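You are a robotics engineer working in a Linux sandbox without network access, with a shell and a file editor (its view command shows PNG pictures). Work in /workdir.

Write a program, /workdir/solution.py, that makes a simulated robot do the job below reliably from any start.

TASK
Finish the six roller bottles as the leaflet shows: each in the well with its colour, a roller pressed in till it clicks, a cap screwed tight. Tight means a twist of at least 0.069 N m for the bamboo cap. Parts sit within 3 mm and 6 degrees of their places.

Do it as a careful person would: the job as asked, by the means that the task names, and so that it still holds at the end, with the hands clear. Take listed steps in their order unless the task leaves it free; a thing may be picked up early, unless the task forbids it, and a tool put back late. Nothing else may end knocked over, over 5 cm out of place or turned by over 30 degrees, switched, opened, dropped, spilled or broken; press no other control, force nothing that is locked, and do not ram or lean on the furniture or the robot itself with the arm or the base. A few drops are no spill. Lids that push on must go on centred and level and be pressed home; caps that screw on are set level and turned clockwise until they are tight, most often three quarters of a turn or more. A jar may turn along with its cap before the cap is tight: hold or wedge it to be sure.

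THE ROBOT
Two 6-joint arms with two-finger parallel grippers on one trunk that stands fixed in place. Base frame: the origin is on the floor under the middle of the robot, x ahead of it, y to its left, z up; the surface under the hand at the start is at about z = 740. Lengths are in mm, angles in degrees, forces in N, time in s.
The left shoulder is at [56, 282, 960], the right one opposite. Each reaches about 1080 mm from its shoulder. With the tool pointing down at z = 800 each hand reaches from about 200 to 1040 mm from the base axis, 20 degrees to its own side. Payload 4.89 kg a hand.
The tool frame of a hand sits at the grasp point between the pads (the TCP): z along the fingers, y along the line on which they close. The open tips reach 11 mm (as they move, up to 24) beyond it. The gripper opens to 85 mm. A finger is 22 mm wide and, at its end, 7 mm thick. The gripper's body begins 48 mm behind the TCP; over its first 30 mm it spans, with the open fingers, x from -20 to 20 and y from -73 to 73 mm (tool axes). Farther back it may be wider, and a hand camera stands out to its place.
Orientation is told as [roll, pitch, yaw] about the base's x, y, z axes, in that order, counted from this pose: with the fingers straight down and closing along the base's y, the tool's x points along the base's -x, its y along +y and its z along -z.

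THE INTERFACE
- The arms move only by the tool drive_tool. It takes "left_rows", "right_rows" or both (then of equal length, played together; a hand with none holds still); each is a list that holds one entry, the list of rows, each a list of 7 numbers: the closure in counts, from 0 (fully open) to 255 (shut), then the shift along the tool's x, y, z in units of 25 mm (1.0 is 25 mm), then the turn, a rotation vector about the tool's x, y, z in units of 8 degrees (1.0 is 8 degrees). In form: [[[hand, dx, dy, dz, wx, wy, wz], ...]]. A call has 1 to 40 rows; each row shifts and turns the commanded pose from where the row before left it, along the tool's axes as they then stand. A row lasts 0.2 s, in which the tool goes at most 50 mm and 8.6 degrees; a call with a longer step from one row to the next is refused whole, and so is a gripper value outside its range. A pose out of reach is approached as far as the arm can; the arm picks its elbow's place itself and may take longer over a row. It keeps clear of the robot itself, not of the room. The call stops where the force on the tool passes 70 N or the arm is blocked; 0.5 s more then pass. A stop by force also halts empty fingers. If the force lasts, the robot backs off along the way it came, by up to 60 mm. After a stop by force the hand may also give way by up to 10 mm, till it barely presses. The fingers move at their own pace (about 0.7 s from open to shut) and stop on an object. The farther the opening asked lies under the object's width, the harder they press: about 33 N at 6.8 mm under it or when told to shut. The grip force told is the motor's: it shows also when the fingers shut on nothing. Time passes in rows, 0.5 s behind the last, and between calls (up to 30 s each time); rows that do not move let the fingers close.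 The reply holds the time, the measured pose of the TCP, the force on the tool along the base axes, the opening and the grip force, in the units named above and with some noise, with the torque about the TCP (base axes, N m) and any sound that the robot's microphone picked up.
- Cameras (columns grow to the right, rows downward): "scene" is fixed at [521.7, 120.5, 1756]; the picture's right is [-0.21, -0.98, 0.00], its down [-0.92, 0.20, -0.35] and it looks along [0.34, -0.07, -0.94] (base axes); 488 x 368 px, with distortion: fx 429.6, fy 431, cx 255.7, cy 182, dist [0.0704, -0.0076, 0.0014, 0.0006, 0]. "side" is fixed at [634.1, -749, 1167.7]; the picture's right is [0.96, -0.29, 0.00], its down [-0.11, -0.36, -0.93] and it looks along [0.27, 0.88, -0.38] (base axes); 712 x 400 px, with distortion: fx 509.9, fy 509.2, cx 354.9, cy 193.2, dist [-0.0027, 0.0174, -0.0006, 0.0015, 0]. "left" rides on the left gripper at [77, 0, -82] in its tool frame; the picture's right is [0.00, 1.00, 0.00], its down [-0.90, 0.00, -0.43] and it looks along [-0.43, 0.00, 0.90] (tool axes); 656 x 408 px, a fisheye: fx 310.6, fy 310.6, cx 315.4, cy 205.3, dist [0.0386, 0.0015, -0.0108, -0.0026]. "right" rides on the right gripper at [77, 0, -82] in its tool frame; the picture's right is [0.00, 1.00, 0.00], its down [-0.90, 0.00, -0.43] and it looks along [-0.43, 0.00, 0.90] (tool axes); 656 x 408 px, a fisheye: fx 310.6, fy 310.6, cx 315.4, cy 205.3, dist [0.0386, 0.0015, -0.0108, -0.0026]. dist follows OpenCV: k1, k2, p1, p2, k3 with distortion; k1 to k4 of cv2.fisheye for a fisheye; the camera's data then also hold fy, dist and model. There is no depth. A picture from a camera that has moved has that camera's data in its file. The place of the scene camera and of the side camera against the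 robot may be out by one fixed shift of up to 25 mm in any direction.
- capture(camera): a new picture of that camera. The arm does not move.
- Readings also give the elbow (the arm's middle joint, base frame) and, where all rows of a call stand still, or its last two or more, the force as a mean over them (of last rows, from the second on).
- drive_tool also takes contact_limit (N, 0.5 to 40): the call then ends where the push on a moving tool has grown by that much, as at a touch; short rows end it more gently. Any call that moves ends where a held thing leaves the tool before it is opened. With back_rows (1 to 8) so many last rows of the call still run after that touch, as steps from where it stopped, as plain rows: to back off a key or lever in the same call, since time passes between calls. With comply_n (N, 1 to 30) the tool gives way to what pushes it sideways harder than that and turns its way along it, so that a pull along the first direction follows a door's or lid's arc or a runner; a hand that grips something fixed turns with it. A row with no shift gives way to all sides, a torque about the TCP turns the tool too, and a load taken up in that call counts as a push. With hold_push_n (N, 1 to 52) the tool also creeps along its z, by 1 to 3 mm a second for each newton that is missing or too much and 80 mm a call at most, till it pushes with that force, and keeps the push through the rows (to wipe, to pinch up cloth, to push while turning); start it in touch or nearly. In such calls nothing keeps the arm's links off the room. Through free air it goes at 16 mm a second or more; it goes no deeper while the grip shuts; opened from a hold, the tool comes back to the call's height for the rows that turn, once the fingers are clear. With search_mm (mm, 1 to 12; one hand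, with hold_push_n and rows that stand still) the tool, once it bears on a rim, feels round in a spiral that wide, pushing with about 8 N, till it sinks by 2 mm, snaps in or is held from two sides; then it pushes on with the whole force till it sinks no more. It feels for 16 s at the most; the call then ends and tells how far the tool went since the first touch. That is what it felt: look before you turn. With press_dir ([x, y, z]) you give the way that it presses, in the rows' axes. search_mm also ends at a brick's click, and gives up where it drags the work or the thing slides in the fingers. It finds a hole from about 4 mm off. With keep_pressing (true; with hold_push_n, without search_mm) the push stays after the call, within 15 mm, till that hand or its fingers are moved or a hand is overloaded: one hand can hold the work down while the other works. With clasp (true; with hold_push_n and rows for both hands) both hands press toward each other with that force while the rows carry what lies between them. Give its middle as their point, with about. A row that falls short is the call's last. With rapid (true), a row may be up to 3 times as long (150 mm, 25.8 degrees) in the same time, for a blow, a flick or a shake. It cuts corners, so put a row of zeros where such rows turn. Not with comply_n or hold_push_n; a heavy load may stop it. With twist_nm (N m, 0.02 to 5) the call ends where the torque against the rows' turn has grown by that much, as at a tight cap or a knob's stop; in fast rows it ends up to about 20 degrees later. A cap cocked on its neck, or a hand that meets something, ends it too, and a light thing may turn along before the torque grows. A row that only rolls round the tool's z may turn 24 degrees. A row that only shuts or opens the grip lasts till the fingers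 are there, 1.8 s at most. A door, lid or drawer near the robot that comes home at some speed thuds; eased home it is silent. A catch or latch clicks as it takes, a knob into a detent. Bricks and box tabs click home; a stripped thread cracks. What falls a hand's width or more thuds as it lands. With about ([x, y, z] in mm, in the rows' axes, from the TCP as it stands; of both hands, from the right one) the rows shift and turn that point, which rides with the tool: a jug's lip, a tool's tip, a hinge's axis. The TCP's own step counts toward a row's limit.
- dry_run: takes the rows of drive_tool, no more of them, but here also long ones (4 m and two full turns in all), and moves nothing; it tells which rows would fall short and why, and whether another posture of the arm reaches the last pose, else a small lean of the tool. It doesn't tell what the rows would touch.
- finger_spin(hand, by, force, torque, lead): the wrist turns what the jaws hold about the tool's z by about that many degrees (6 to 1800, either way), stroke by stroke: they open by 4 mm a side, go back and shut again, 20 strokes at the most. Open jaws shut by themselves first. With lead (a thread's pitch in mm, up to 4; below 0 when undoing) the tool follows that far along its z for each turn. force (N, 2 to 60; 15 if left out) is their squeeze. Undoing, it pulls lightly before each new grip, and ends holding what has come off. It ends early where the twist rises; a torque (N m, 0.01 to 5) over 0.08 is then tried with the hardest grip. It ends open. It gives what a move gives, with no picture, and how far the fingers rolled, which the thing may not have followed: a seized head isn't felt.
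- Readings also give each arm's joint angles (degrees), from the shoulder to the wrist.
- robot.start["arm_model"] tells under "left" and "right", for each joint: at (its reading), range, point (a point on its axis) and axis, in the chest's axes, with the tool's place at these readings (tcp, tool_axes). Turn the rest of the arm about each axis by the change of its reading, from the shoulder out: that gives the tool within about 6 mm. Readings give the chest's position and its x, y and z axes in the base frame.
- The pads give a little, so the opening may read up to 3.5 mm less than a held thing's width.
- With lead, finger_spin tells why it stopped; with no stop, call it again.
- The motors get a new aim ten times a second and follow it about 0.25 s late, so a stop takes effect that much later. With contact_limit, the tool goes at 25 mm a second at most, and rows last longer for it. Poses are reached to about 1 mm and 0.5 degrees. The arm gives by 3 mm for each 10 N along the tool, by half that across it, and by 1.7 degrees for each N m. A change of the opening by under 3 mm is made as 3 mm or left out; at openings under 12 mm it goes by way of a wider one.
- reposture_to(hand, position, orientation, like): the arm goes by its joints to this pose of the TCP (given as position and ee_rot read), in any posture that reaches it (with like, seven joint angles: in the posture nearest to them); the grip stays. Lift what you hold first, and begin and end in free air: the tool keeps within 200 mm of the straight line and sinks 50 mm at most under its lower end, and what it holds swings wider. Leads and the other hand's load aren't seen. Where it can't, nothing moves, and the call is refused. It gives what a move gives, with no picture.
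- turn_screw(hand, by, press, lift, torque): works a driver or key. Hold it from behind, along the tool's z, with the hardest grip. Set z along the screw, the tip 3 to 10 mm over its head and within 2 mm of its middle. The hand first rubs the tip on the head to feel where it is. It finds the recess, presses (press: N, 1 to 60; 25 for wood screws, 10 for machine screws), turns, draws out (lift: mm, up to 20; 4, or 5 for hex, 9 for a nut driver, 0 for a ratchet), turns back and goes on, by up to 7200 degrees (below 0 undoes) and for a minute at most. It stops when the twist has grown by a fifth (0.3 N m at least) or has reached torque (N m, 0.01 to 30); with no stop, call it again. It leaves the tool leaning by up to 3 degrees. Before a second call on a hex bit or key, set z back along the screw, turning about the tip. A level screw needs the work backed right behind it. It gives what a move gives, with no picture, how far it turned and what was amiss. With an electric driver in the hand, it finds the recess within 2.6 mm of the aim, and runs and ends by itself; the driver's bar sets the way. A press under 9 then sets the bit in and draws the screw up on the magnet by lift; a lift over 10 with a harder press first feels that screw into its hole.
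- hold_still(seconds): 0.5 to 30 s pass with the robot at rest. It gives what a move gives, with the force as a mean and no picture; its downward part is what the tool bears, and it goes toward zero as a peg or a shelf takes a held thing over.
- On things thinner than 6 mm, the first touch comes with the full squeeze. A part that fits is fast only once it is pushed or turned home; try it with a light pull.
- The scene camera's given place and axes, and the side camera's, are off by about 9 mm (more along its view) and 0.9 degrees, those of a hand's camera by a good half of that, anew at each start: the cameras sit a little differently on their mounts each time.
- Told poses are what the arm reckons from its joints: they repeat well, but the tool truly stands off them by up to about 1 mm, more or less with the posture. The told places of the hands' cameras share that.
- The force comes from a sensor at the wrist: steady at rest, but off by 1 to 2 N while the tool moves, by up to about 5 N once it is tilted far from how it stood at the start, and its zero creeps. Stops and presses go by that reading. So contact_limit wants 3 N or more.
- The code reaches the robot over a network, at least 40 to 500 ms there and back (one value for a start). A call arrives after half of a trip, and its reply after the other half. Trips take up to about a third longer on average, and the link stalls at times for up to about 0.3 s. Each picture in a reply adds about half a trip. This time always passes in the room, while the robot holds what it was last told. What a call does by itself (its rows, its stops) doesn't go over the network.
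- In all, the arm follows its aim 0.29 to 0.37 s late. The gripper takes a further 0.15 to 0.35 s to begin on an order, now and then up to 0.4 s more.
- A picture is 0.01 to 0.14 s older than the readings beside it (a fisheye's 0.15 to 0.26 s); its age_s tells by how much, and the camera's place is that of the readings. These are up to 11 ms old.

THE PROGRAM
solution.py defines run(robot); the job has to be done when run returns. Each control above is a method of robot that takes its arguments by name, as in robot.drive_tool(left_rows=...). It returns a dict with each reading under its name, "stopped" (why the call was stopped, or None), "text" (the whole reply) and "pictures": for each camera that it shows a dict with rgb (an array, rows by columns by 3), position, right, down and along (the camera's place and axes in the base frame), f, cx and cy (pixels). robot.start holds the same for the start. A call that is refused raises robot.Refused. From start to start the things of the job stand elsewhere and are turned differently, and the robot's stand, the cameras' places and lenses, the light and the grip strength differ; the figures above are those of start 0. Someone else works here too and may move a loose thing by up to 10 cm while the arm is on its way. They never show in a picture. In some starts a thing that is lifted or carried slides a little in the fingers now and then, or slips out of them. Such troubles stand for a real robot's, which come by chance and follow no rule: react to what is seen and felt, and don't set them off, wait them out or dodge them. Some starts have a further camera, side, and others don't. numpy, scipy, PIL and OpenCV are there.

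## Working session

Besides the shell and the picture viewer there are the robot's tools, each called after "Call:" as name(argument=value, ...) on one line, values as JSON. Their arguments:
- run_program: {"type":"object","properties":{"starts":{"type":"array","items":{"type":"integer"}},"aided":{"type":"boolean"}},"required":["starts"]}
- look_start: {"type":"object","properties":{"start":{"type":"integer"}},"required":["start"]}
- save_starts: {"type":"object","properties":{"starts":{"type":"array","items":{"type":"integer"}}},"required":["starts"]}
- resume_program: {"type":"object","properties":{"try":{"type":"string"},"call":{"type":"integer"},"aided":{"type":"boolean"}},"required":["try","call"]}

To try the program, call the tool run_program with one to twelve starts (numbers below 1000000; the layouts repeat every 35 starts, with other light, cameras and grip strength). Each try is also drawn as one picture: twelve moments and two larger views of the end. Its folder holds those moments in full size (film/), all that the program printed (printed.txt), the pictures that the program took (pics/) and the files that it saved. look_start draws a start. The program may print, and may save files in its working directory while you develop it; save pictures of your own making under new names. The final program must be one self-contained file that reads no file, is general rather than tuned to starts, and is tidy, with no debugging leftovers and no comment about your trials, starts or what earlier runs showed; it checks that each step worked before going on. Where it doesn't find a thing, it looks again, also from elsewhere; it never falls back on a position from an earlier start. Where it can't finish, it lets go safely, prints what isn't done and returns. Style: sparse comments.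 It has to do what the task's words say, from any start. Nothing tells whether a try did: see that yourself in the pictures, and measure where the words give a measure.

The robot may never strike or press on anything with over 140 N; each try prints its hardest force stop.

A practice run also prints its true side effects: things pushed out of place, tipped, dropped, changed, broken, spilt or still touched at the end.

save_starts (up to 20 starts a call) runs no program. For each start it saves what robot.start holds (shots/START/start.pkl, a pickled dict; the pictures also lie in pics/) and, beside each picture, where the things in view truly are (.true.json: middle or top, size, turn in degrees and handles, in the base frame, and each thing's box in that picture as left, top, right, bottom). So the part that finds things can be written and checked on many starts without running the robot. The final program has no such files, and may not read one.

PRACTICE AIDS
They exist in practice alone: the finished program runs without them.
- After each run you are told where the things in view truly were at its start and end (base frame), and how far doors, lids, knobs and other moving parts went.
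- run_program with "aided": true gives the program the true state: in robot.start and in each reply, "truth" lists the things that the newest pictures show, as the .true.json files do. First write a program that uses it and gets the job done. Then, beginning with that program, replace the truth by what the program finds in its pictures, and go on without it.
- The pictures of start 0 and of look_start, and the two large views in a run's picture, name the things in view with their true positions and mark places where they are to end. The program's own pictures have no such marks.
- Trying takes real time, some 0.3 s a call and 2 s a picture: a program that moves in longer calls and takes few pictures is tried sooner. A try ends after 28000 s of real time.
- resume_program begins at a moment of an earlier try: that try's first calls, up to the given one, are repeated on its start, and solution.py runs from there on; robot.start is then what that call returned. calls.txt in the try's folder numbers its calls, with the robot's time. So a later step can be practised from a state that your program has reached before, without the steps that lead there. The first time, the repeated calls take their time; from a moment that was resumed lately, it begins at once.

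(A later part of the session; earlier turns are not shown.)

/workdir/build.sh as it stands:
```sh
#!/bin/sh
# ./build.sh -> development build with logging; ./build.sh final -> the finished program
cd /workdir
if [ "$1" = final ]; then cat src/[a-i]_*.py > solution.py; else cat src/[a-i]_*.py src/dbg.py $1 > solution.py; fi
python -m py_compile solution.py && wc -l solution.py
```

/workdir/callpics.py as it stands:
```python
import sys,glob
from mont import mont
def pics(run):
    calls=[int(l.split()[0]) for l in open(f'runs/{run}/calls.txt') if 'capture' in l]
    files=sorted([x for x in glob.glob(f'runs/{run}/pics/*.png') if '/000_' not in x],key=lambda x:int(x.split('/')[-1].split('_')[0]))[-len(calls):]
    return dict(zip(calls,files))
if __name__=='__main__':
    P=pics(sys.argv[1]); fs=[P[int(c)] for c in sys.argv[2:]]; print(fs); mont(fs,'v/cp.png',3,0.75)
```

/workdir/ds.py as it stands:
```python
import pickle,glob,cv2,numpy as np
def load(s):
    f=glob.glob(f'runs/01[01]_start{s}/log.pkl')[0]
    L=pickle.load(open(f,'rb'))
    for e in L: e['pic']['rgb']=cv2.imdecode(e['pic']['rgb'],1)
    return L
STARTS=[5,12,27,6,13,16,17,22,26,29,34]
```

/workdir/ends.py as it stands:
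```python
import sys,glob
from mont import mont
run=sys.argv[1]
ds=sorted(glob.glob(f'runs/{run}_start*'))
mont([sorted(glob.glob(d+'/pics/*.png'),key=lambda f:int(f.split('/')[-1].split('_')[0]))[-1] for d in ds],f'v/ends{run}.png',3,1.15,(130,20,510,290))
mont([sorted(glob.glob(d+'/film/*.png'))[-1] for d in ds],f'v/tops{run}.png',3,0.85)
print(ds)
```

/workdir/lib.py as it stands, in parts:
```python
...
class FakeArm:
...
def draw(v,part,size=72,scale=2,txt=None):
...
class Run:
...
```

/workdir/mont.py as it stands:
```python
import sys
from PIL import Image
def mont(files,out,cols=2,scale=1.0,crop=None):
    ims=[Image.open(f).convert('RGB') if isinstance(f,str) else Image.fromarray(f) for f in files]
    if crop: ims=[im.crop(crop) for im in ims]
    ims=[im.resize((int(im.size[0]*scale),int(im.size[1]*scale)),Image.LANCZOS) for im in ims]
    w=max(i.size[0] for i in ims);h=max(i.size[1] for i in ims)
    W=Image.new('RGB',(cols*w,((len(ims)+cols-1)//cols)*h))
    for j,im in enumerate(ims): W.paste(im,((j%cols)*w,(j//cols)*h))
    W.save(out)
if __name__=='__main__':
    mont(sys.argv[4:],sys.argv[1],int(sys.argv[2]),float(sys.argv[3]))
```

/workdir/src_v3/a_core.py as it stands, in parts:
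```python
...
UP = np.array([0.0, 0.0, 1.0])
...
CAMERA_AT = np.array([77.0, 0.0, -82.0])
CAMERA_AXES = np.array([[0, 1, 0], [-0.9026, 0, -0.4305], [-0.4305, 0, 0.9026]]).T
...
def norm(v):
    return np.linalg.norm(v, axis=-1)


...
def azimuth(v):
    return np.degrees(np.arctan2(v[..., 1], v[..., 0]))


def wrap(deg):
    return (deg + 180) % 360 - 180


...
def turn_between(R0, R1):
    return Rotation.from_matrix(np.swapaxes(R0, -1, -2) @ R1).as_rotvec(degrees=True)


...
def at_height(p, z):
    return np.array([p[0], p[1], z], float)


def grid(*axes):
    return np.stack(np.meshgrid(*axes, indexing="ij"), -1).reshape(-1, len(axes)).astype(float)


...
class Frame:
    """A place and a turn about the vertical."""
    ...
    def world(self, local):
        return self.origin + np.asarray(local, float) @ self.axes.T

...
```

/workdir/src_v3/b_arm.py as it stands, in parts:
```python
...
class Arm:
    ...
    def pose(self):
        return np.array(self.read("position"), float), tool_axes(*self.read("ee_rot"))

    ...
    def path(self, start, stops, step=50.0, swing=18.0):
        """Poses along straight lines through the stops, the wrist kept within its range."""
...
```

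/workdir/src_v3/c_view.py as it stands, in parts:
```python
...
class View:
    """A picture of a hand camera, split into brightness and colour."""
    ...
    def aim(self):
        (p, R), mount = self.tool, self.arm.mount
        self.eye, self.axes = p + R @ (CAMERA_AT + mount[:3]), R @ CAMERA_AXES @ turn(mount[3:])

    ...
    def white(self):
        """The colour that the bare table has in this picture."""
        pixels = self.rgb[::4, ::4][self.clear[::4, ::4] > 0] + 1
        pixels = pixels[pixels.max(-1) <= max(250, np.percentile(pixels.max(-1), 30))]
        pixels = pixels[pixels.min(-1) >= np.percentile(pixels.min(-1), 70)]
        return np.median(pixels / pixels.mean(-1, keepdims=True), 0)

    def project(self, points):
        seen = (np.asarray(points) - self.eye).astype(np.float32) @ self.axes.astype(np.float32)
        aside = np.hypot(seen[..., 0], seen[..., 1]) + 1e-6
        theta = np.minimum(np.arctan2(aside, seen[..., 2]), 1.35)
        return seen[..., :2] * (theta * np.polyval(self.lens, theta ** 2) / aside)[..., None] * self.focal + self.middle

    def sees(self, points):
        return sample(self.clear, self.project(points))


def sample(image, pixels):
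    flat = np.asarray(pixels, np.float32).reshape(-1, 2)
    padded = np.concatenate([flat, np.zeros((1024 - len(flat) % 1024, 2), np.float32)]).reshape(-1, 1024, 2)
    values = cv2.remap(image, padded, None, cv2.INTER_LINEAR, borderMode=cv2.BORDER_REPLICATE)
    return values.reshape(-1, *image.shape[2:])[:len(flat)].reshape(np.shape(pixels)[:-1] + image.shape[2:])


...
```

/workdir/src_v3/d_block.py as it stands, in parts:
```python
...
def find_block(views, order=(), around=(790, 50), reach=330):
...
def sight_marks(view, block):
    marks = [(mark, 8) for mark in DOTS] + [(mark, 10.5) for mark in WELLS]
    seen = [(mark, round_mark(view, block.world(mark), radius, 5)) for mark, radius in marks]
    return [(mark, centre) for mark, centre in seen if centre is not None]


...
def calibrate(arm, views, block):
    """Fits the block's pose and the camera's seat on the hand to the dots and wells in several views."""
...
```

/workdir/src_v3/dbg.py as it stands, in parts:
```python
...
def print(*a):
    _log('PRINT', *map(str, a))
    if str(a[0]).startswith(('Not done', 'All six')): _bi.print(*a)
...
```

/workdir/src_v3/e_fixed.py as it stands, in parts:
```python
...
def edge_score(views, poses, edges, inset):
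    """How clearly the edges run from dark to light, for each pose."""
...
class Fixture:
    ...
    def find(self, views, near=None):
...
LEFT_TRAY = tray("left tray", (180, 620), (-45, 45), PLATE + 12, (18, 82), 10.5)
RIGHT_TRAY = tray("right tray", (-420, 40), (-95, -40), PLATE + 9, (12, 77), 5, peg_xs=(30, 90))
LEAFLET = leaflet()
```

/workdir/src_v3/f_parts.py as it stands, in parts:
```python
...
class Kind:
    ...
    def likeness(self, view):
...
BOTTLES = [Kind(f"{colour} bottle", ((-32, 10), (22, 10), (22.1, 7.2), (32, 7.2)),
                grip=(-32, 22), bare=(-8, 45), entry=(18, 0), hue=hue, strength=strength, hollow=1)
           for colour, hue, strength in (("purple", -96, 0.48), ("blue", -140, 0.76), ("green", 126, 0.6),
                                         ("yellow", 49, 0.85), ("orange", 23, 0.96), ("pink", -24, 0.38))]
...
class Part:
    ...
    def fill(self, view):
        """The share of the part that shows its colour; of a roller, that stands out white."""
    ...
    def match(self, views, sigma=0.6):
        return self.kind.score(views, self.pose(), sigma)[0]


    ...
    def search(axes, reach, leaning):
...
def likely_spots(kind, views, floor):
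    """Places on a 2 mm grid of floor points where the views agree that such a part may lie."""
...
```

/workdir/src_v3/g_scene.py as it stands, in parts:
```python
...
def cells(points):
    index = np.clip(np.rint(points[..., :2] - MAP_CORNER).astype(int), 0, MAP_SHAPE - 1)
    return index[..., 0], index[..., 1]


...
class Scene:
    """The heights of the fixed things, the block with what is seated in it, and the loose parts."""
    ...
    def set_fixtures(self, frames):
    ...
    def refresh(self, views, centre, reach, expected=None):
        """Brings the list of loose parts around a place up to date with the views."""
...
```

View /workdir/v/cp.png

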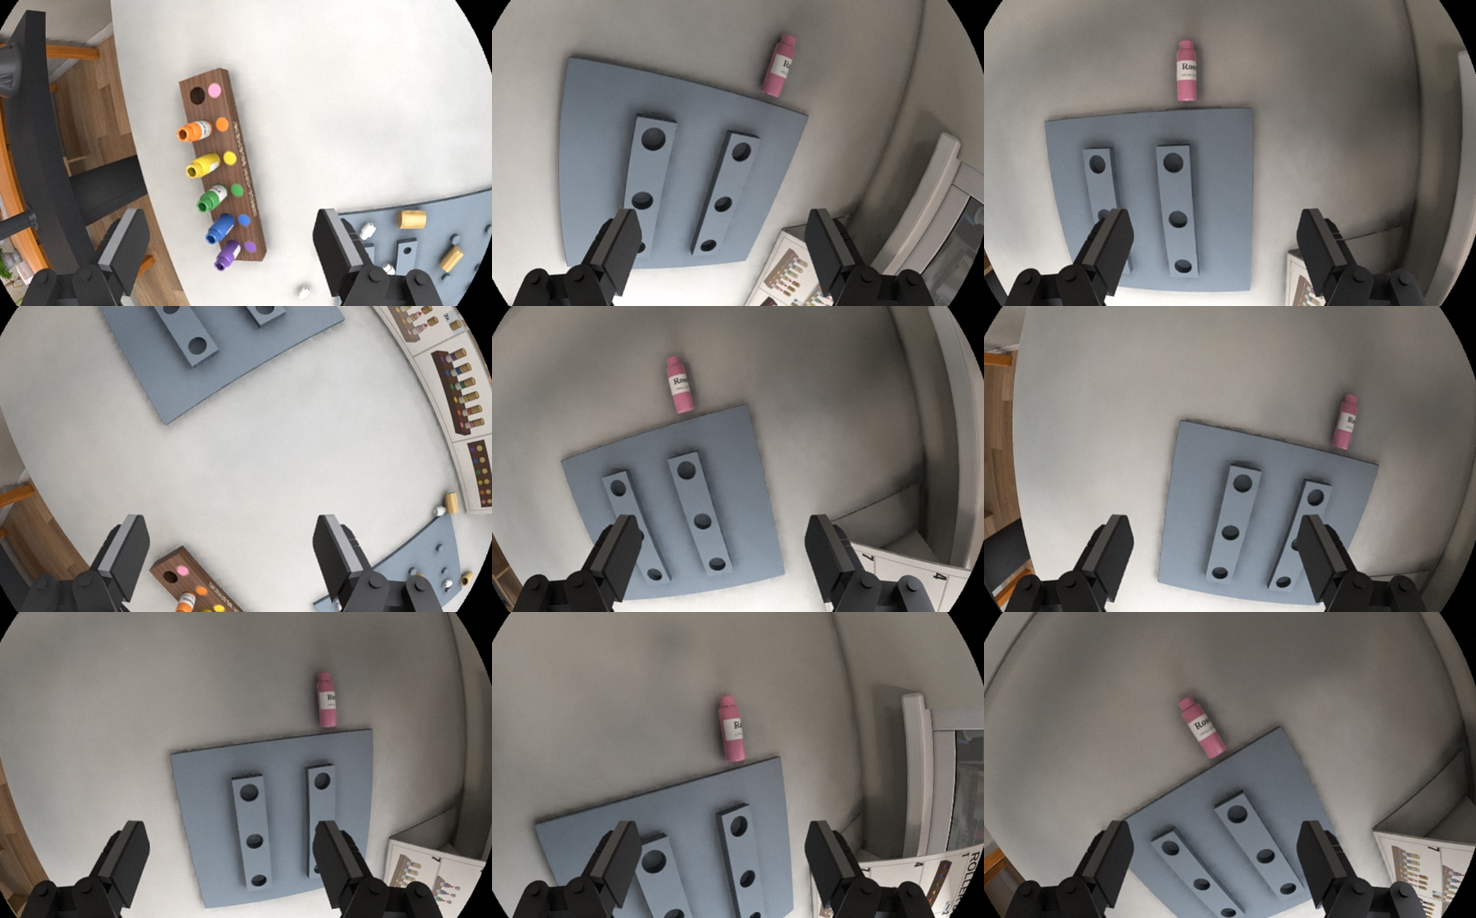

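```bash
cd /workdir && cat > fin.py <<'E'
from lib import *
import json
from callpics import pics
class Fin:
    """replay of a final-build run from its pictures"""
    def __init__(s,run):
        s.P=pics(run); s.calls=sorted(s.P); s.A={h:FakeArm(h) for h in ('left','right')}
        V=[s.view(c) for c in s.calls[:3]]
        s.sc=Scene(); s.sc.set_fixtures({LEFT_TRAY:LEFT_TRAY.find(V[:2]),LEAFLET:LEAFLET.find(V),RIGHT_TRAY:RIGHT_TRAY.find(V[1:])}); b=find_block(V)
        for h,T in (('left',LEFT_TRAY),('right',RIGHT_TRAY)):
            cs=[c for c in s.calls[3:] if h in s.P[c]]
            V=[s.view(c) for c in cs[:4]]; b=find_block(V[-1:],(),b.origin,130); b=calibrate(s.A[h],V,b)
            V=[s.view(c) for c in cs[4:11]]; s.sc.set_fixtures({k:k.find(V,s.sc.fixtures[k]) for k in (T,LEAFLET)})
        s.home=s.sc.block=b
    def view(s,c,w=85.5):
        f=s.P[c]; pic=json.load(open(f[:-3]+'json')); pic['rgb']=np.array(Image.open(f).convert('RGB'))
        a=s.A['left' if 'left' in f else 'right']; C=np.array([pic['right'],pic['down'],pic['along']]).T
        R=Rotation.from_matrix(C@CAMERA_AXES.T).as_matrix(); a._p=(np.array(pic['position'])-R@CAMERA_AT,R); a._w=w
        v=View(pic,a); v.raw=pic['rgb']; v.n=c; return v
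E
cat > t60.py <<'E'
from fin import *
F=Fin('026_start115'); print(F.A['left'].mount)
sc=F.sc; sc.block=find_block([F.view(162)],BOTTLES,(620,60),150)
K=BOTTLES[5]; T=Part(K,[935,599,750],[0.09,1,0])
heights=sc.floor()
for cs in ([164,166],[168,170,172,174,176,178,180],[200,202,204,206,208,210,212],[214,216]):
    V=[F.view(c) for c in cs]
    xs,ys=np.arange(800,1070,2.),np.arange(470,730,2.)
    floor=grid(xs,ys,[0]).reshape(len(xs),len(ys),3); floor[...,2]=ndimage.grey_opening(heights[cells(floor)],8)
    print(cs,likely_spots(K,V,floor).tolist())
    for v in V:
        if v.sees(T.centre)>.5:
            px=v.project(T.centre+np.array([-24,-20,18])[:,None]*T.axis+UP*8); t=sample(v.tint,px)
            print('  ',v.n,'white',v.white().round(3),'hue',azimuth(t).round(),'str',norm(t).round(2),'like',sample(K.likeness(v),px).round(2),'fill',round(T.fill(v),2),'match',T.match([v],2).round(2))
    for i in range(4):
        sc.parts=[]; sc.seated=[[k] for k in BOTTLES[:5]]+[[]]
        sc.refresh(V,T.centre,125,K if len(V)==2 else None); print([(p.kind.name,p.centre.round(1).tolist(),p.axis.round(2).tolist(),round(p.score,2),round(p.lead,2)) for p in sc.parts])
E
python t60.py
```

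```text
[ 2.59487664 -2.2711969   6.52342892 -0.29585435  1.65070654 -0.75320112]
[164, 166] [[934.0, 576.0, 740.0], [936.0, 618.0, 740.0]]
   164 white [1.023 1.001 0.975] hue [-21. -21. -14.] str [0.36 0.37 0.38] like [0.98 0.99 0.89] fill 0.86 match 0.19
   166 white [1.022 1.002 0.974] hue [-19. -19. -15.] str [0.4  0.41 0.43] like [0.97 0.97 0.9 ] fill 0.95 match 0.2
[('pink bottle', [932.7, 598.8, 750.0], [0.06, 1.0, 0.0], np.float64(0.3), np.float64(0.08))]
[('pink bottle', [932.7, 598.8, 750.0], [0.06, 1.0, 0.0], np.float64(0.3), np.float64(0.08))]
[('pink bottle', [932.7, 598.8, 750.0], [0.06, 1.0, 0.0], np.float64(0.3), np.float64(0.08))]
[('pink bottle', [932.7, 598.8, 750.0], [0.06, 1.0, -0.0], np.float64(0.3), np.float64(0.08))]
[168, 170, 172, 174, 176, 178, 180] [[934.0, 578.0, 740.0], [936.0, 620.0, 740.0]]
   174 white [1.022 1.002 0.975] hue [-19. -18. -14.] str [0.41 0.42 0.44] like [0.97 0.95 0.89] fill 0.95 match 0.23
   178 white [1.025 1.002 0.974] hue [-21. -20. -17.] str [0.37 0.38 0.4 ] like [0.99 0.98 0.94] fill 0.84 match 0.29
   180 white [1.023 1.002 0.975] hue [-21. -19. -14.] str [0.38 0.39 0.36] like [0.99 0.97 0.85] fill 0.64 match 0.25
[('pink bottle', [934.3, 603.5, 750.0], [0.07, 1.0, 0.0], np.float64(0.25), np.float64(0.05))]
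[('pink bottle', [934.3, 603.4, 750.0], [0.07, 1.0, 0.0], np.float64(0.25), np.float64(0.05))]
[('pink bottle', [934.2, 603.4, 750.0], [0.07, 1.0, -0.0], np.float64(0.25), np.float64(0.05))]
[('pink bottle', [934.2, 603.4, 750.0], [0.07, 1.0, -0.0], np.float64(0.25), np.float64(0.05))]
[200, 202, 204, 206, 208, 210, 212] [[932.0, 578.0, 740.0], [938.0, 618.0, 740.0]]
   202 white [1.011 1.002 0.987] hue [-19. -16.   5.] str [0.29 0.35 0.13] like [0.74 0.89 0.05] fill 0.43 match 0.06
   206 white [1.04  1.002 0.957] hue [-22. -22. -17.] str [0.38 0.39 0.4 ] like [0.99 1.   0.94] fill 1.0 match 0.3
   210 white [1.027 1.002 0.971] hue [-21. -21. -17.] str [0.37 0.38 0.4 ] like [0.99 0.99 0.95] fill 0.86 match 0.35
[('pink bottle', [934.7, 600.4, 750.0], [0.06, 1.0, -0.0], np.float64(0.2), np.float64(0.04))]
[('pink bottle', [934.7, 600.4, 750.0], [0.06, 1.0, -0.0], np.float64(0.2), np.float64(0.04))]
[('pink bottle', [934.6, 600.4, 750.0], [0.06, 1.0, -0.0], np.float64(0.2), np.float64(0.04))]
[('pink bottle', [934.7, 600.4, 750.0], [0.06, 1.0, 0.0], np.float64(0.2), np.float64(0.04))]
[214, 216] [[934.0, 578.0, 740.0], [938.0, 618.0, 740.0]]
   214 white [1.043 1.002 0.956] hue [-25. -24. -18.] str [0.32 0.34 0.4 ] like [0.86 0.94 0.96] fill 1.0 match 0.28
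   216 white [1.037 1.002 0.961] hue [-21. -21. -17.] str [0.38 0.39 0.42] like [0.99 0.99 0.94] fill 1.0 match 0.33
[('pink bottle', [933.6, 599.0, 750.0], [0.07, 1.0, -0.0], np.float64(0.3), np.float64(0.1))]
[('pink bottle', [933.7, 598.9, 750.0], [0.06, 1.0, -0.0], np.float64(0.3), np.float64(0.1))]
[('pink bottle', [933.7, 599.0, 750.0], [0.06, 1.0, 0.0], np.float64(0.3), np.float64(0.1))]
[('pink bottle', [933.6, 598.9, 750.0], [0.07, 1.0, -0.0], np.float64(0.3), np.float64(0.1))]
```

```bash
cd /workdir && cat > t61.py <<'E'
from fin import *
F=Fin('026_start115'); print(F.A['left'].mount,F.A['right'].mount, F.home.origin,F.home.yaw)
pickle.dump(F,open('F115.pkl','wb'))
for c in F.calls[3:7]+F.calls[14:18]:
    v=F.view(c); S=np.array(sight_marks(v,F.home)); print(c,len(S),(S[:,1]-F.home.world(S[:,0])).mean(0).round(2) if len(S) else '',v.eye.round())
fr=F.sc.fixtures[LEFT_TRAY]; print(fr.origin,fr.yaw)
for c in [164,166,168,170,172,174,176,178,180,200,202,204,206,208,210,212,214,216]:
    v=F.view(c)
    try: g=LEFT_TRAY.find([v],fr); print(c,(g.origin-fr.origin).round(1),round(g.yaw-fr.yaw,2),v.eye.round(),json.load(open(F.P[c][:-3]+'json'))['age_s'])
    except Setback: pass
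K=BOTTLES[5]; T=Part(K,[935,599,750],[0.07,1,0])
mont([draw(F.view(c),T,110,3,str(c)) for c in (164,166,174,178,180,202,206,210,214,216)],'v/a.png',5)
E
python t61.py; grep -h "=calibrate" runs/02[04]_*/log.txt runs/019_*/log.txt | awk '{print $4}' | tr '\n' ' '
```

```text
[ 2.59487664 -2.2711969   6.52342892 -0.29585435  1.65070654 -0.75320112] [ 13.07606417  -2.29220146 -10.13474519  -0.16503732  -0.06356976  -0.3054621 ] [820.81054026 155.56741769   0.        ] 162.92274678097715
9 12 [-0.82 -1.47  0.  ] [785.  38. 984.]
11 12 [-1.03 -1.25  0.  ] [676. 199. 952.]
13 12 [-0.82 -1.45  0.  ] [856. 255. 981.]
15 12 [-0.94 -1.28  0.  ] [ 826.  152. 1082.]
32 12 [ 0.02 -0.    0.  ] [901.  60. 999.]
34 12 [-0.01  0.01  0.  ] [686.  55. 969.]
36 12 [0.02 0.02 0.  ] [717. 236. 989.]
38 12 [-0.05  0.02  0.  ] [ 824.  163. 1096.]
[862.14044588 441.34760182   0.        ] -3.485301121815454
164 [1.2 2.  0. ] 0.33 [787. 581. 950.] 0.226
166 [1.1 0.2 0. ] 0.45 [961. 549. 996.] 0.217
170 [-4.3  1.2  0. ] 0.75 [ 808.  275. 1017.] 0.24
172 [-1.5 -2.3  0. ] 0.35 [ 968.  348. 1011.] 0.221
174 [ 1.5 -0.4  0. ] 0.31 [ 970.  549. 1014.] 0.212
176 [-1.1  1.2  0. ] 0.65 [ 832.  454. 1012.] 0.221
178 [1.5 3.9 0. ] 0.23 [ 793.  589. 1011.] 0.212
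180 [1.4 4.6 0. ] 0.67 [ 676.  482. 1011.] 0.22
200 [-1.1  8.6  0. ] 0.02 [ 614.  226. 1010.] 0.232
202 [-4.  1.  0.] 0.58 [ 799.  263. 1011.] 0.22
204 [-1.9 -2.3  0. ] 0.37 [ 938.  362. 1013.] 0.213
206 [ 1.4 -0.1  0. ] 0.26 [ 991.  577. 1014.] 0.211
208 [-0.6  1.   0. ] 0.49 [ 846.  445. 1013.] 0.229
210 [2. 3. 0.] 0.44 [ 801.  603. 1011.] 0.214
212 [1.9 3.8 0. ] 0.3 [ 643.  449. 1013.] 0.216
214 [0.4 2.  0. ] -0.23 [792. 607. 937.] 0.232
216 [1.8 0.6 0. ] 0.52 [971. 601. 980.] 0.217
[0.9,1.6,-5.9,0.3,-0.1,0.4] [8.8,-4.1,-8.6,0.1,0.4,-0.2] [-1.1,1.3,2.6,0.2,0.1,-0.5] [-0.2,-6.0,-8.0,-0.6,0.7,-0.2] [0.9,-5.2,-7.4,0.0,0.0,-0.2] [7.5,-0.9,0.6,0.1,0.7,-0.1] [5.1,-3.1,3.7,-0.1,-0.0,0.1] [-2.2,1.3,9.2,-0.0,-0.6,-0.0] [-6.4,2.9,6.4,-0.1,0.7,0.2] [1.0,6.1,-12.0,-0.4,0.4,-1.0] [0.2,0.2,0.3,0.3,0.4,-0.1] [-1.4,0.3,4.5,-0.0,0.4,0.2] [0.9,1.8,-4.9,0.3,0.1,-0.3] [-2.2,-1.6,-2.7,0.2,0.1,-0.1] [-1.3,-4.8,-0.2,-0.4,-0.1,0.2] [0.8,1.6,-11.5,0.1,0.3,0.1] [-4.0,-2.6,5.8,-0.1,0.1,0.0] [-2.9,3.8,4.4,-0.1,0.3,0.2] [5.2,2.1,-1.7,-0.8,0.0,-0.1] [1.5,-6.7,-4.3,-0.4,0.1,-0.0] [-0.4,2.3,-3.1,-0.2,0.2,0.2] [3.9,-2.3,-0.1,-0.3,0.3,0.7] [0.3,-2.9,1.5,0.1,-0.0,0.3] [3.5,-1.1,2.6,0.0,-0.0,0.9] [-1.7,-3.4,10.5,0.3,0.2,-0.3] [1.0,-4.2,-1.1,-0.4,-0.3,-0.2] [0.3,6.0,-4.3,-0.3,-0.1,0.4] [4.6,1.1,-3.7,-0.1,0.1,0.6] [-1.7,1.4,3.5,0.4,-0.3,0.2] [3.3,-1.3,4.7,-0.2,0.3,0.1] [-4.0,1.1,7.4,0.3,0.3,-0.6] [-2.7,-1.4,3.0,0.1,-0.3,-0.2] [-1.4,0.8,1.1,0.4,0.1,-0.1] [-6.0,-2.9,-2.2,0.0,-0.1,0.1] [5.4,4.4,2.1,0.3,0.5,0.2] [1.5,-8.5,-0.6,-0.1,0.3,-0.1] [2.4,6.9,-8.1,0.1,-0.2,-0.2] [0.6,3.1,6.8,0.3,0.6,-0.2] [1.8,-2.1,3.9,0.3,0.5,-0.2] [-2.0,2.4,2.1,-0.6,-0.3,-0.5] [4.7,0.2,-0.7,0.2,0.3,-0.1] [1.2,1.4,-7.0,-0.4,0.3,0.0] [-3.9,1.7,2.9,-0.2,-0.4,-0.2] [-2.6,1.5,10.5,-0.5,-0.2,0.6] [-2.2,-3.7,-3.0,0.1,0.3,-0.2] [-8.0,5.5,1.9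,0.1,-0.5,0.8] [2.1,1.6,7.8,-0.2,-0.2,-0.1] [-1.3,-0.5,-8.1,-0.3,0.2,-0.5] [6.6,-1.7,-7.1,-0.2,-0.2,0.2] [0.6,5.5,0.2,0.2,-0.1,-0.1] [1.0,0.2,0.2,-0.2,0.3,-0.2] [6.4,-1.9,0.1,0.1,0.6,0.0] [-5.5,-0.8,8.8,-0.4,0.5,-0.2] [-5.0,-0.1,2.5,-0.3,0.3,0.1] [0.5,-1.2,1.7,0.0,0.4,0.1] [-2.9,-2.1,-1.7,0.3,0.2,0.1] [3.7,-1.4,1.1,-0.2,0.1,-0.8] [1.1,-7.7,9.9,-0.0,0.5,-0.6] [-1.7,4.7,1.7,-0.5,0.1,0.0] [1.2,0.2,-3.2,-0.5,-0.6,-0.1] [-2.5,-2.4,4.4,-0.7,-0.3,0.1] [-7.9,-5.7,2.5,-0.1,0.3,0.1] [-0.9,-1.8,-0.7,-0.5,0.1,-0.4] [-1.5,2.7,-6.9,0.2,-0.5,-0.1] [-0.7,-0.1,0.8,-0.0,0.3,-0.2] [-0.5,-2.7,3.1,0.2,0.3,-0.1] 
```

View /workdir/v/a.png

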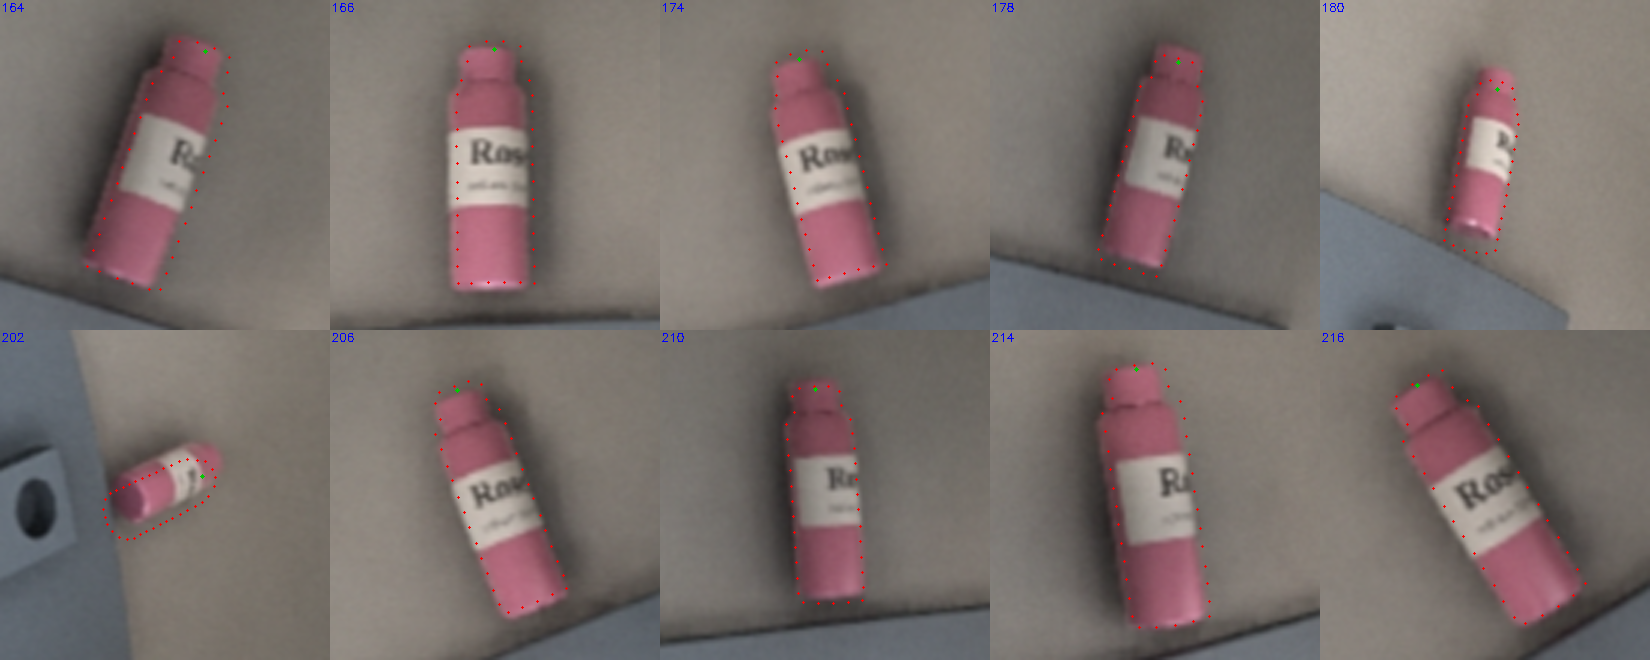

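```bash
cd /workdir && cat > t62.py <<'E'
from lib import *
import os
for d in sorted(glob.glob('runs/024_*'))+sorted(glob.glob('runs/020_*')):
    r=Run(os.path.basename(d)); out=[]
    for arm,T in (('left',LEFT_TRAY),('right',RIGHT_TRAY)):
        D=[]
        for e in r.E[:60]:
            if e['arm']!=arm: continue
            p,R=e['pose']; pic=e['pic']; C=np.array([pic['right'],pic['down'],pic['along']]).T
            D.append(np.r_[(np.array(pic['position'])-p)@R-CAMERA_AT,turn_between(R@CAMERA_AXES,C)])
        D=np.array(D)
        fr=Frame(*r.E[40]['fix'][T.name]); ns=[n for n,e in enumerate(r.E) if e['arm']==arm and n>2][4:11]; O=[]
        for n in ns:
            try: g=T.find([r.view(n)],fr); O.append([*(g.origin-fr.origin)[:2],g.yaw-fr.yaw])
            except Setback: pass
        O=np.array(O)
        print(d[5:],arm,'told',D.mean(0).round(1),'sd',D.std(0).round(1),'mount',r.E[ns[-1]]['mount'].round(1),'tray off',np.sort(norm(O[:,:2])).round(1))
E
python t62.py
```

```text
024_start26 left told [-0.6 -0.3  1.2 -0.   0.  -0. ] sd [0.8 0.7 0.4 0.1 0.  0. ] mount [-1.7 -3.4 10.5  0.3  0.2 -0.3] tray off [0.1 0.5 0.7 0.8 1.3 1.7]
024_start26 right told [-0.   0.1  0.7  0.   0.  -0. ] sd [0.6 0.4 0.2 0.  0.1 0. ] mount [ 1.  -4.2 -1.1 -0.4 -0.3 -0.2] tray off [0.7 0.7 0.8 0.9 1.2 1.2 1.7]
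024_start29 left told [ 0.   0.3  1.2  0.  -0.   0.1] sd [0.5 0.5 0.3 0.  0.  0. ] mount [ 0.3  6.  -4.3 -0.3 -0.1  0.4] tray off [0.4 0.5 0.6 1.1 1.1 1.3]
024_start29 right told [-0.1 -0.1  0.5  0.  -0.   0.1] sd [0.4 0.3 0.2 0.  0.1 0. ] mount [ 4.6  1.1 -3.7 -0.1  0.1  0.6] tray off [0.2 0.7 0.9 1.  1.1 1.4 2.3]
024_start33 left told [-0.1  0.1  1.1  0.   0.   0.1] sd [0.4 0.6 0.3 0.1 0.1 0.1] mount [-1.7  1.4  3.5  0.4 -0.3  0.2] tray off [0.3 0.6 0.7 0.9 1.4 1.4 1.6]
024_start33 right told [-0.1 -0.   0.5  0.  -0.   0.1] sd [0.4 0.3 0.3 0.1 0.  0. ] mount [ 3.3 -1.3  4.7 -0.2  0.3  0.1] tray off [0.6 0.9 1.5 1.5 2.  2.7 2.8]
024_start34 left told [-0.2  0.4  1.   0.1  0.  -0. ] sd [0.5 0.5 0.2 0.1 0.  0. ] mount [-4.   1.1  7.4  0.3  0.3 -0.6] tray off [0.3 0.4 0.9 1.1 1.5 2. ]
024_start34 right told [ 0.1 -0.1  0.6  0.  -0.  -0. ] sd [0.2 0.4 0.2 0.1 0.1 0. ] mount [-2.7 -1.4  3.   0.1 -0.3 -0.2] tray off [0.2 0.3 0.4 0.4 0.5 0.9 0.9]
024_start37 left told [ 0.2 -0.2  1.5  0.   0.   0. ] sd [0.8 0.8 0.3 0.1 0.1 0. ] mount [-1.4  0.8  1.1  0.4  0.1 -0.1] tray off [0.2 0.3 0.7 0.8 1.2 1.3]
024_start37 right told [-0.2 -0.1  0.4  0.   0.   0. ] sd [0.5 0.6 0.2 0.1 0.1 0. ] mount [-6.  -2.9 -2.2  0.  -0.1  0.1] tray off [0.3 0.3 0.4 0.8 1.1 1.9 2.1]
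024_start43 left told [-0.3  0.1  1.2  0.  -0.  -0. ] sd [0.5 0.6 0.2 0.1 0.  0. ] mount [5.4 4.4 2.1 0.3 0.5 0.2] tray off [0.7 0.9 0.9 1.7 1.7 1.8]
024_start43 right told [-0.2 -0.1  0.6 -0.   0.  -0. ] sd [0.3 0.5 0.3 0.1 0.1 0. ] mount [ 1.5 -8.5 -0.6 -0.1  0.3 -0.1] tray off [0.2 0.3 0.5 0.5 0.6 1.2 1.5]
024_start44 left told [-0.5 -0.3  1.2  0.  -0.   0.1] sd [0.8 0.8 0.4 0.1 0.1 0. ] mount [ 2.4  6.9 -8.1  0.1 -0.2 -0.2] tray off [0.4 0.5 0.8 0.8 1.1 1.5 1.7]
024_start44 right told [-0.   0.1  0.7 -0.  -0.   0.1] sd [0.6 0.4 0.3 0.1 0.1 0. ] mount [ 0.6  3.1  6.8  0.3  0.6 -0.2] tray off [0.4 0.6 1.  1.4 1.8 2.1 2.8]
024_start55 left told [ 0.2 -0.1  1.2  0.  -0.   0. ] sd [0.6 0.7 0.2 0.  0.  0. ] mount [ 1.8 -2.1  3.9  0.3  0.5 -0.2] tray off [0.4 0.7 0.8 1.  1.2 1.4]
024_start55 right told [-0.1 -0.1  0.5  0.  -0.   0. ] sd [0.3 0.4 0.1 0.  0.  0. ] mount [-2.   2.4  2.1 -0.6 -0.3 -0.5] tray off [0.4 0.6 0.9 0.9 0.9 1.3 2.2]
024_start67 left told [-0.3  0.2  1.6  0.   0.   0. ] sd [0.7 0.8 0.3 0.  0.  0. ] mount [ 4.7  0.2 -0.7  0.2  0.3 -0.1] tray off [0.5 0.5 1.  1.3 1.4 1.5 2.7]
024_start67 right told [-0.  -0.3  0.4  0.   0.  -0. ] sd [0.5 0.4 0.2 0.  0.  0. ] mount [ 1.2  1.4 -7.  -0.4  0.3  0. ] tray off [0.8 1.3 1.5 1.5 1.5 1.8 3.5]
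024_start86 left told [-0.5  0.5  1.5  0.   0.  -0.1] sd [0.7 0.7 0.3 0.  0.1 0. ] mount [-3.9  1.7  2.9 -0.2 -0.4 -0.2] tray off [0.2 0.4 0.6 0.6 1.4 1.5]
024_start86 right told [-0.2 -0.5  0.6  0.   0.  -0.1] sd [0.4 0.5 0.1 0.  0.  0.1] mount [-2.6  1.5 10.5 -0.5 -0.2  0.6] tray off [0.3 0.4 2.1 2.2 2.3 2.8 2.9]
020_start18 left told [-0.2  0.1  1.2  0.  -0.  -0. ] sd [0.4 0.5 0.2 0.  0.  0. ] mount [ 0.9  1.6 -5.9  0.3 -0.1  0.4] tray off [0.2 0.4 0.9 0.9 0.9 1.1 1.5]
020_start18 right told [-0.5 -0.2  1.7  0.   0.   0. ] sd [0.3 0.3 0.2 0.  0.  0. ] mount [ 8.8 -4.1 -8.6  0.1  0.4 -0.2] tray off [0.2 0.6 0.6 0.7 1.3 1.5 1.9]
020_start19 left told [-0.8 -0.2  1.   0.1 -0.   0. ] sd [0.6 0.6 0.5 0.  0.1 0. ] mount [-1.1  1.3  2.6  0.2  0.1 -0.5] tray off [0.3 0.6 0.7 0.8 1.3 1.7]
020_start19 right told [ 0.   0.   0.6  0.  -0.   0. ] sd [0.6 0.4 0.2 0.1 0.1 0. ] mount [-0.2 -6.  -8.  -0.6  0.7 -0.2] tray off [0.3 0.5 1.1 1.6 1.6 1.8 3.8]Traceback (most recent call last):
  File "/workdir/t62.py", line 12, in <module>
    fr=Frame(*r.E[40]['fix'][T.name]); ns=[n for n,e in enumerate(r.E) if e['arm']==arm and n>2][4:11]; O=[]
              ~~~^^^^
IndexError: list index out of range
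```

```bash
cd /workdir && cat > t63.py <<'E'
from fin import *
F=pickle.load(open('F115.pkl','rb')); arm=F.A['left']
V=[F.view(c) for c in F.calls[3:7]]
b=Frame([819.9,154.2,0],162.9)
S=[(v,m,v.project(c)) for v in V for m,c in sight_marks(v,b)]
def misses(q,w=1):
    arm.mount=q[3:9]
    for v in V: v.aim()
    fr=Frame(at_height(q,0),q[2])
    return np.concatenate([v.project(fr.world(m))-px for v,m,px in S]+[q[3:9]*[.05,.05,.05,w,w,w]])
for w in (0,1,3,10,30):
    f=least_squares(misses,[*b.origin[:2],b.yaw,0,0,0,0,0,0],args=(w,),loss='soft_l1',f_scale=.5,jac=lambda q,w:np.array([misses(q+d,w)-misses(q-d,w) for d in .05*np.eye(9)]).T/.1)
    print(w,f.x.round(2),'rms',np.sqrt(np.mean(f.fun[:-6]**2)).round(3),'sd/px',np.sqrt(np.diag(np.linalg.inv(f.jac.T@f.jac))).round(2))
for v in V: print(v.n,eul(v.tool[1]),v.tool[0].round(),v.project(at_height(b.origin,764)).round())
mont([v.raw for v in V],'v/a.png',2,0.8)
# mount from the tray
W=[F.view(c) for c in [164,166,170,172,174,176,178,180,200,202,204,206,208,210,212]]
fr=F.sc.fixtures[LEFT_TRAY]
def sc(Q,ins):
    out=[]
    for q in Q:
        arm.mount=q[3:]
        for v in W: v.aim()
        out.append(edge_score(W,q[None,:3],LEFT_TRAY.edges,ins)[0])
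    return np.array(out)
q=np.r_[fr.origin[:2],fr.yaw,2.6,-2.3,6.5,-.3,1.65,-.75]; print(sc([q],2))
from scipy.optimize import minimize
for ins in (4,2):
    r=minimize(lambda x:-sc([q+x*[1,1,.3,1,1,1,.2,.2,.2]],ins)[0],np.zeros(9),method='BFGS',options=dict(eps=.15,maxiter=25)); q=q+r.x*[1,1,.3,1,1,1,.2,.2,.2]; print(q.round(2),-r.fun)
E
python t63.py
```

```text
0 [820.03 154.11 164.24   2.18  -2.48   6.45  -0.15   1.78  -1.3 ] rms 0.182 sd/px [0.18 0.24 0.94 1.11 1.67 0.75 0.29 0.46 0.85]
1 [820.03 154.21 163.74   2.13  -1.72   6.54  -0.2    1.55  -0.85] rms 0.19 sd/px [0.17 0.24 0.91 1.07 1.64 0.73 0.27 0.45 0.82]
3 [820.05 154.38 162.95   1.83  -0.4    6.6   -0.23   1.16  -0.15] rms 0.24 sd/px [0.17 0.22 0.52 1.04 1.39 0.73 0.25 0.34 0.46]
10 [820.12 154.54 162.68   0.95   1.18   6.46  -0.06   0.79   0.  ] rms 0.321 sd/px [0.16 0.22 0.21 0.7  1.41 0.66 0.15 0.31 0.1 ]
30 [820.18 154.81 162.36   0.47   4.68   6.98  -0.     0.02   0.  ] rms 0.577 sd/px [0.16 0.28 0.2  0.29 0.31 0.61 0.03 0.05 0.03]
9 [2, -11, 81] [796. 130. 925.] [278. 162.]
11 [-4, -22, -2] [777. 192. 912.] [276. 150.]
13 [-9, -1, -72] [872. 175. 908.] [266. 171.]
15 [7, 17, -161] [778. 123. 987.] [267. 162.]Traceback (most recent call last):
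  File "/workdir/t63.py", line 18, in <module>
    fr=F.sc.fixtures[LEFT_TRAY]
       ~~~~~~~~~~~~~^^^^^^^^^^^
KeyError: <lib.Fixture object at 0x7f9109326f90>
```

View /workdir/v/a.png

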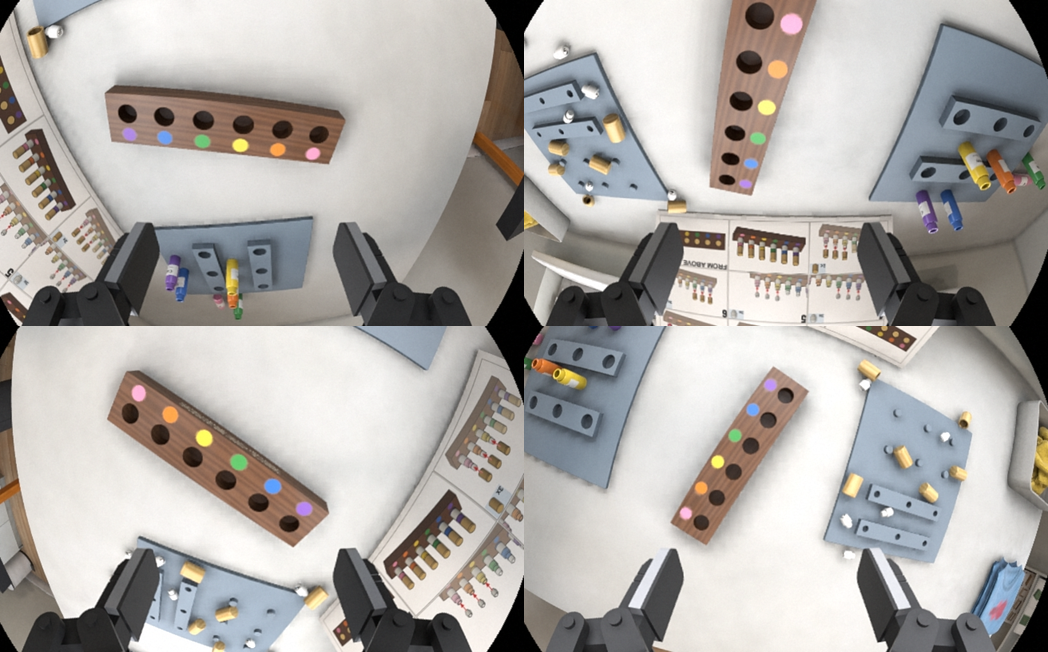

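```bash
cd /workdir; cat > t64.py <<'E'
from lib import *
import os,re
D=[]
for d in sorted(glob.glob('runs/024_*')+glob.glob('runs/020_*')+glob.glob('runs/019_*')):
    L=[l for l in open(d+'/log.txt') if '=calibrate' in l]
    if len(L)<2: continue
    r=Run(os.path.basename(d)); t=[t for t in r.E[5]['truth'] if t['name']=='bottle block'][0]
    Fs=[np.array(eval(re.search(r'F(\(.*?\))',l)[1])) for l in L[:2]]
    yaw=[v for k,v in t.items() if 'turn' in k or 'yaw' in k][0]
    D.append([*(Fs[0][:2]-t['centre'][:2]),wrap(Fs[0][2]-yaw),*(Fs[1][:2]-t['centre'][:2]),wrap(Fs[1][2]-yaw)])
print(t); D=np.array(D); print(len(D),D.mean(0).round(2),D.std(0).round(2),np.abs(D).max(0)); print(np.sort(D[:,2]-D[:,5]).round(1))
E
python t64.py; grep -h "=inspect" runs/024_*/log.txt | grep -o "err\[[^]]*\]" | python -c "
import sys,numpy as np
E=np.array([eval(l[3:]) for l in sys.stdin]); print(len(E),np.percentile(np.linalg.norm(E,axis=1),[50,90,97,99,100]))"
```

```text
{'name': 'bottle block', 'centre': [748.0, 131.0, 752.0], 'size': [248.0, 58.0, 24.0], 'yaw': -14.0, 'tilt': 0, 'foot_top_z': [740.0, 764.0]}
33 [-0.22  0.1   0.08 -0.25  0.21  0.01] [0.66 0.99 0.31 0.63 0.94 0.37] [1.7 1.6 0.6 1.6 1.9 0.7]
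[-0.5 -0.5 -0.4 -0.2 -0.2 -0.2 -0.1 -0.1 -0.1  0.   0.   0.   0.   0.   0.   0.   0.   0.1  0.1  0.2  0.2  0.2  0.2  0.2  0.2  0.3  0.3  0.4  0.5  0.5  0.5  0.5  0.5]
207 [0.73484692 1.37322376 1.73521445 1.95825203 2.14009346]
```

```bash
cd /workdir && ./build.sh
```

```text
1719 solution.py
```

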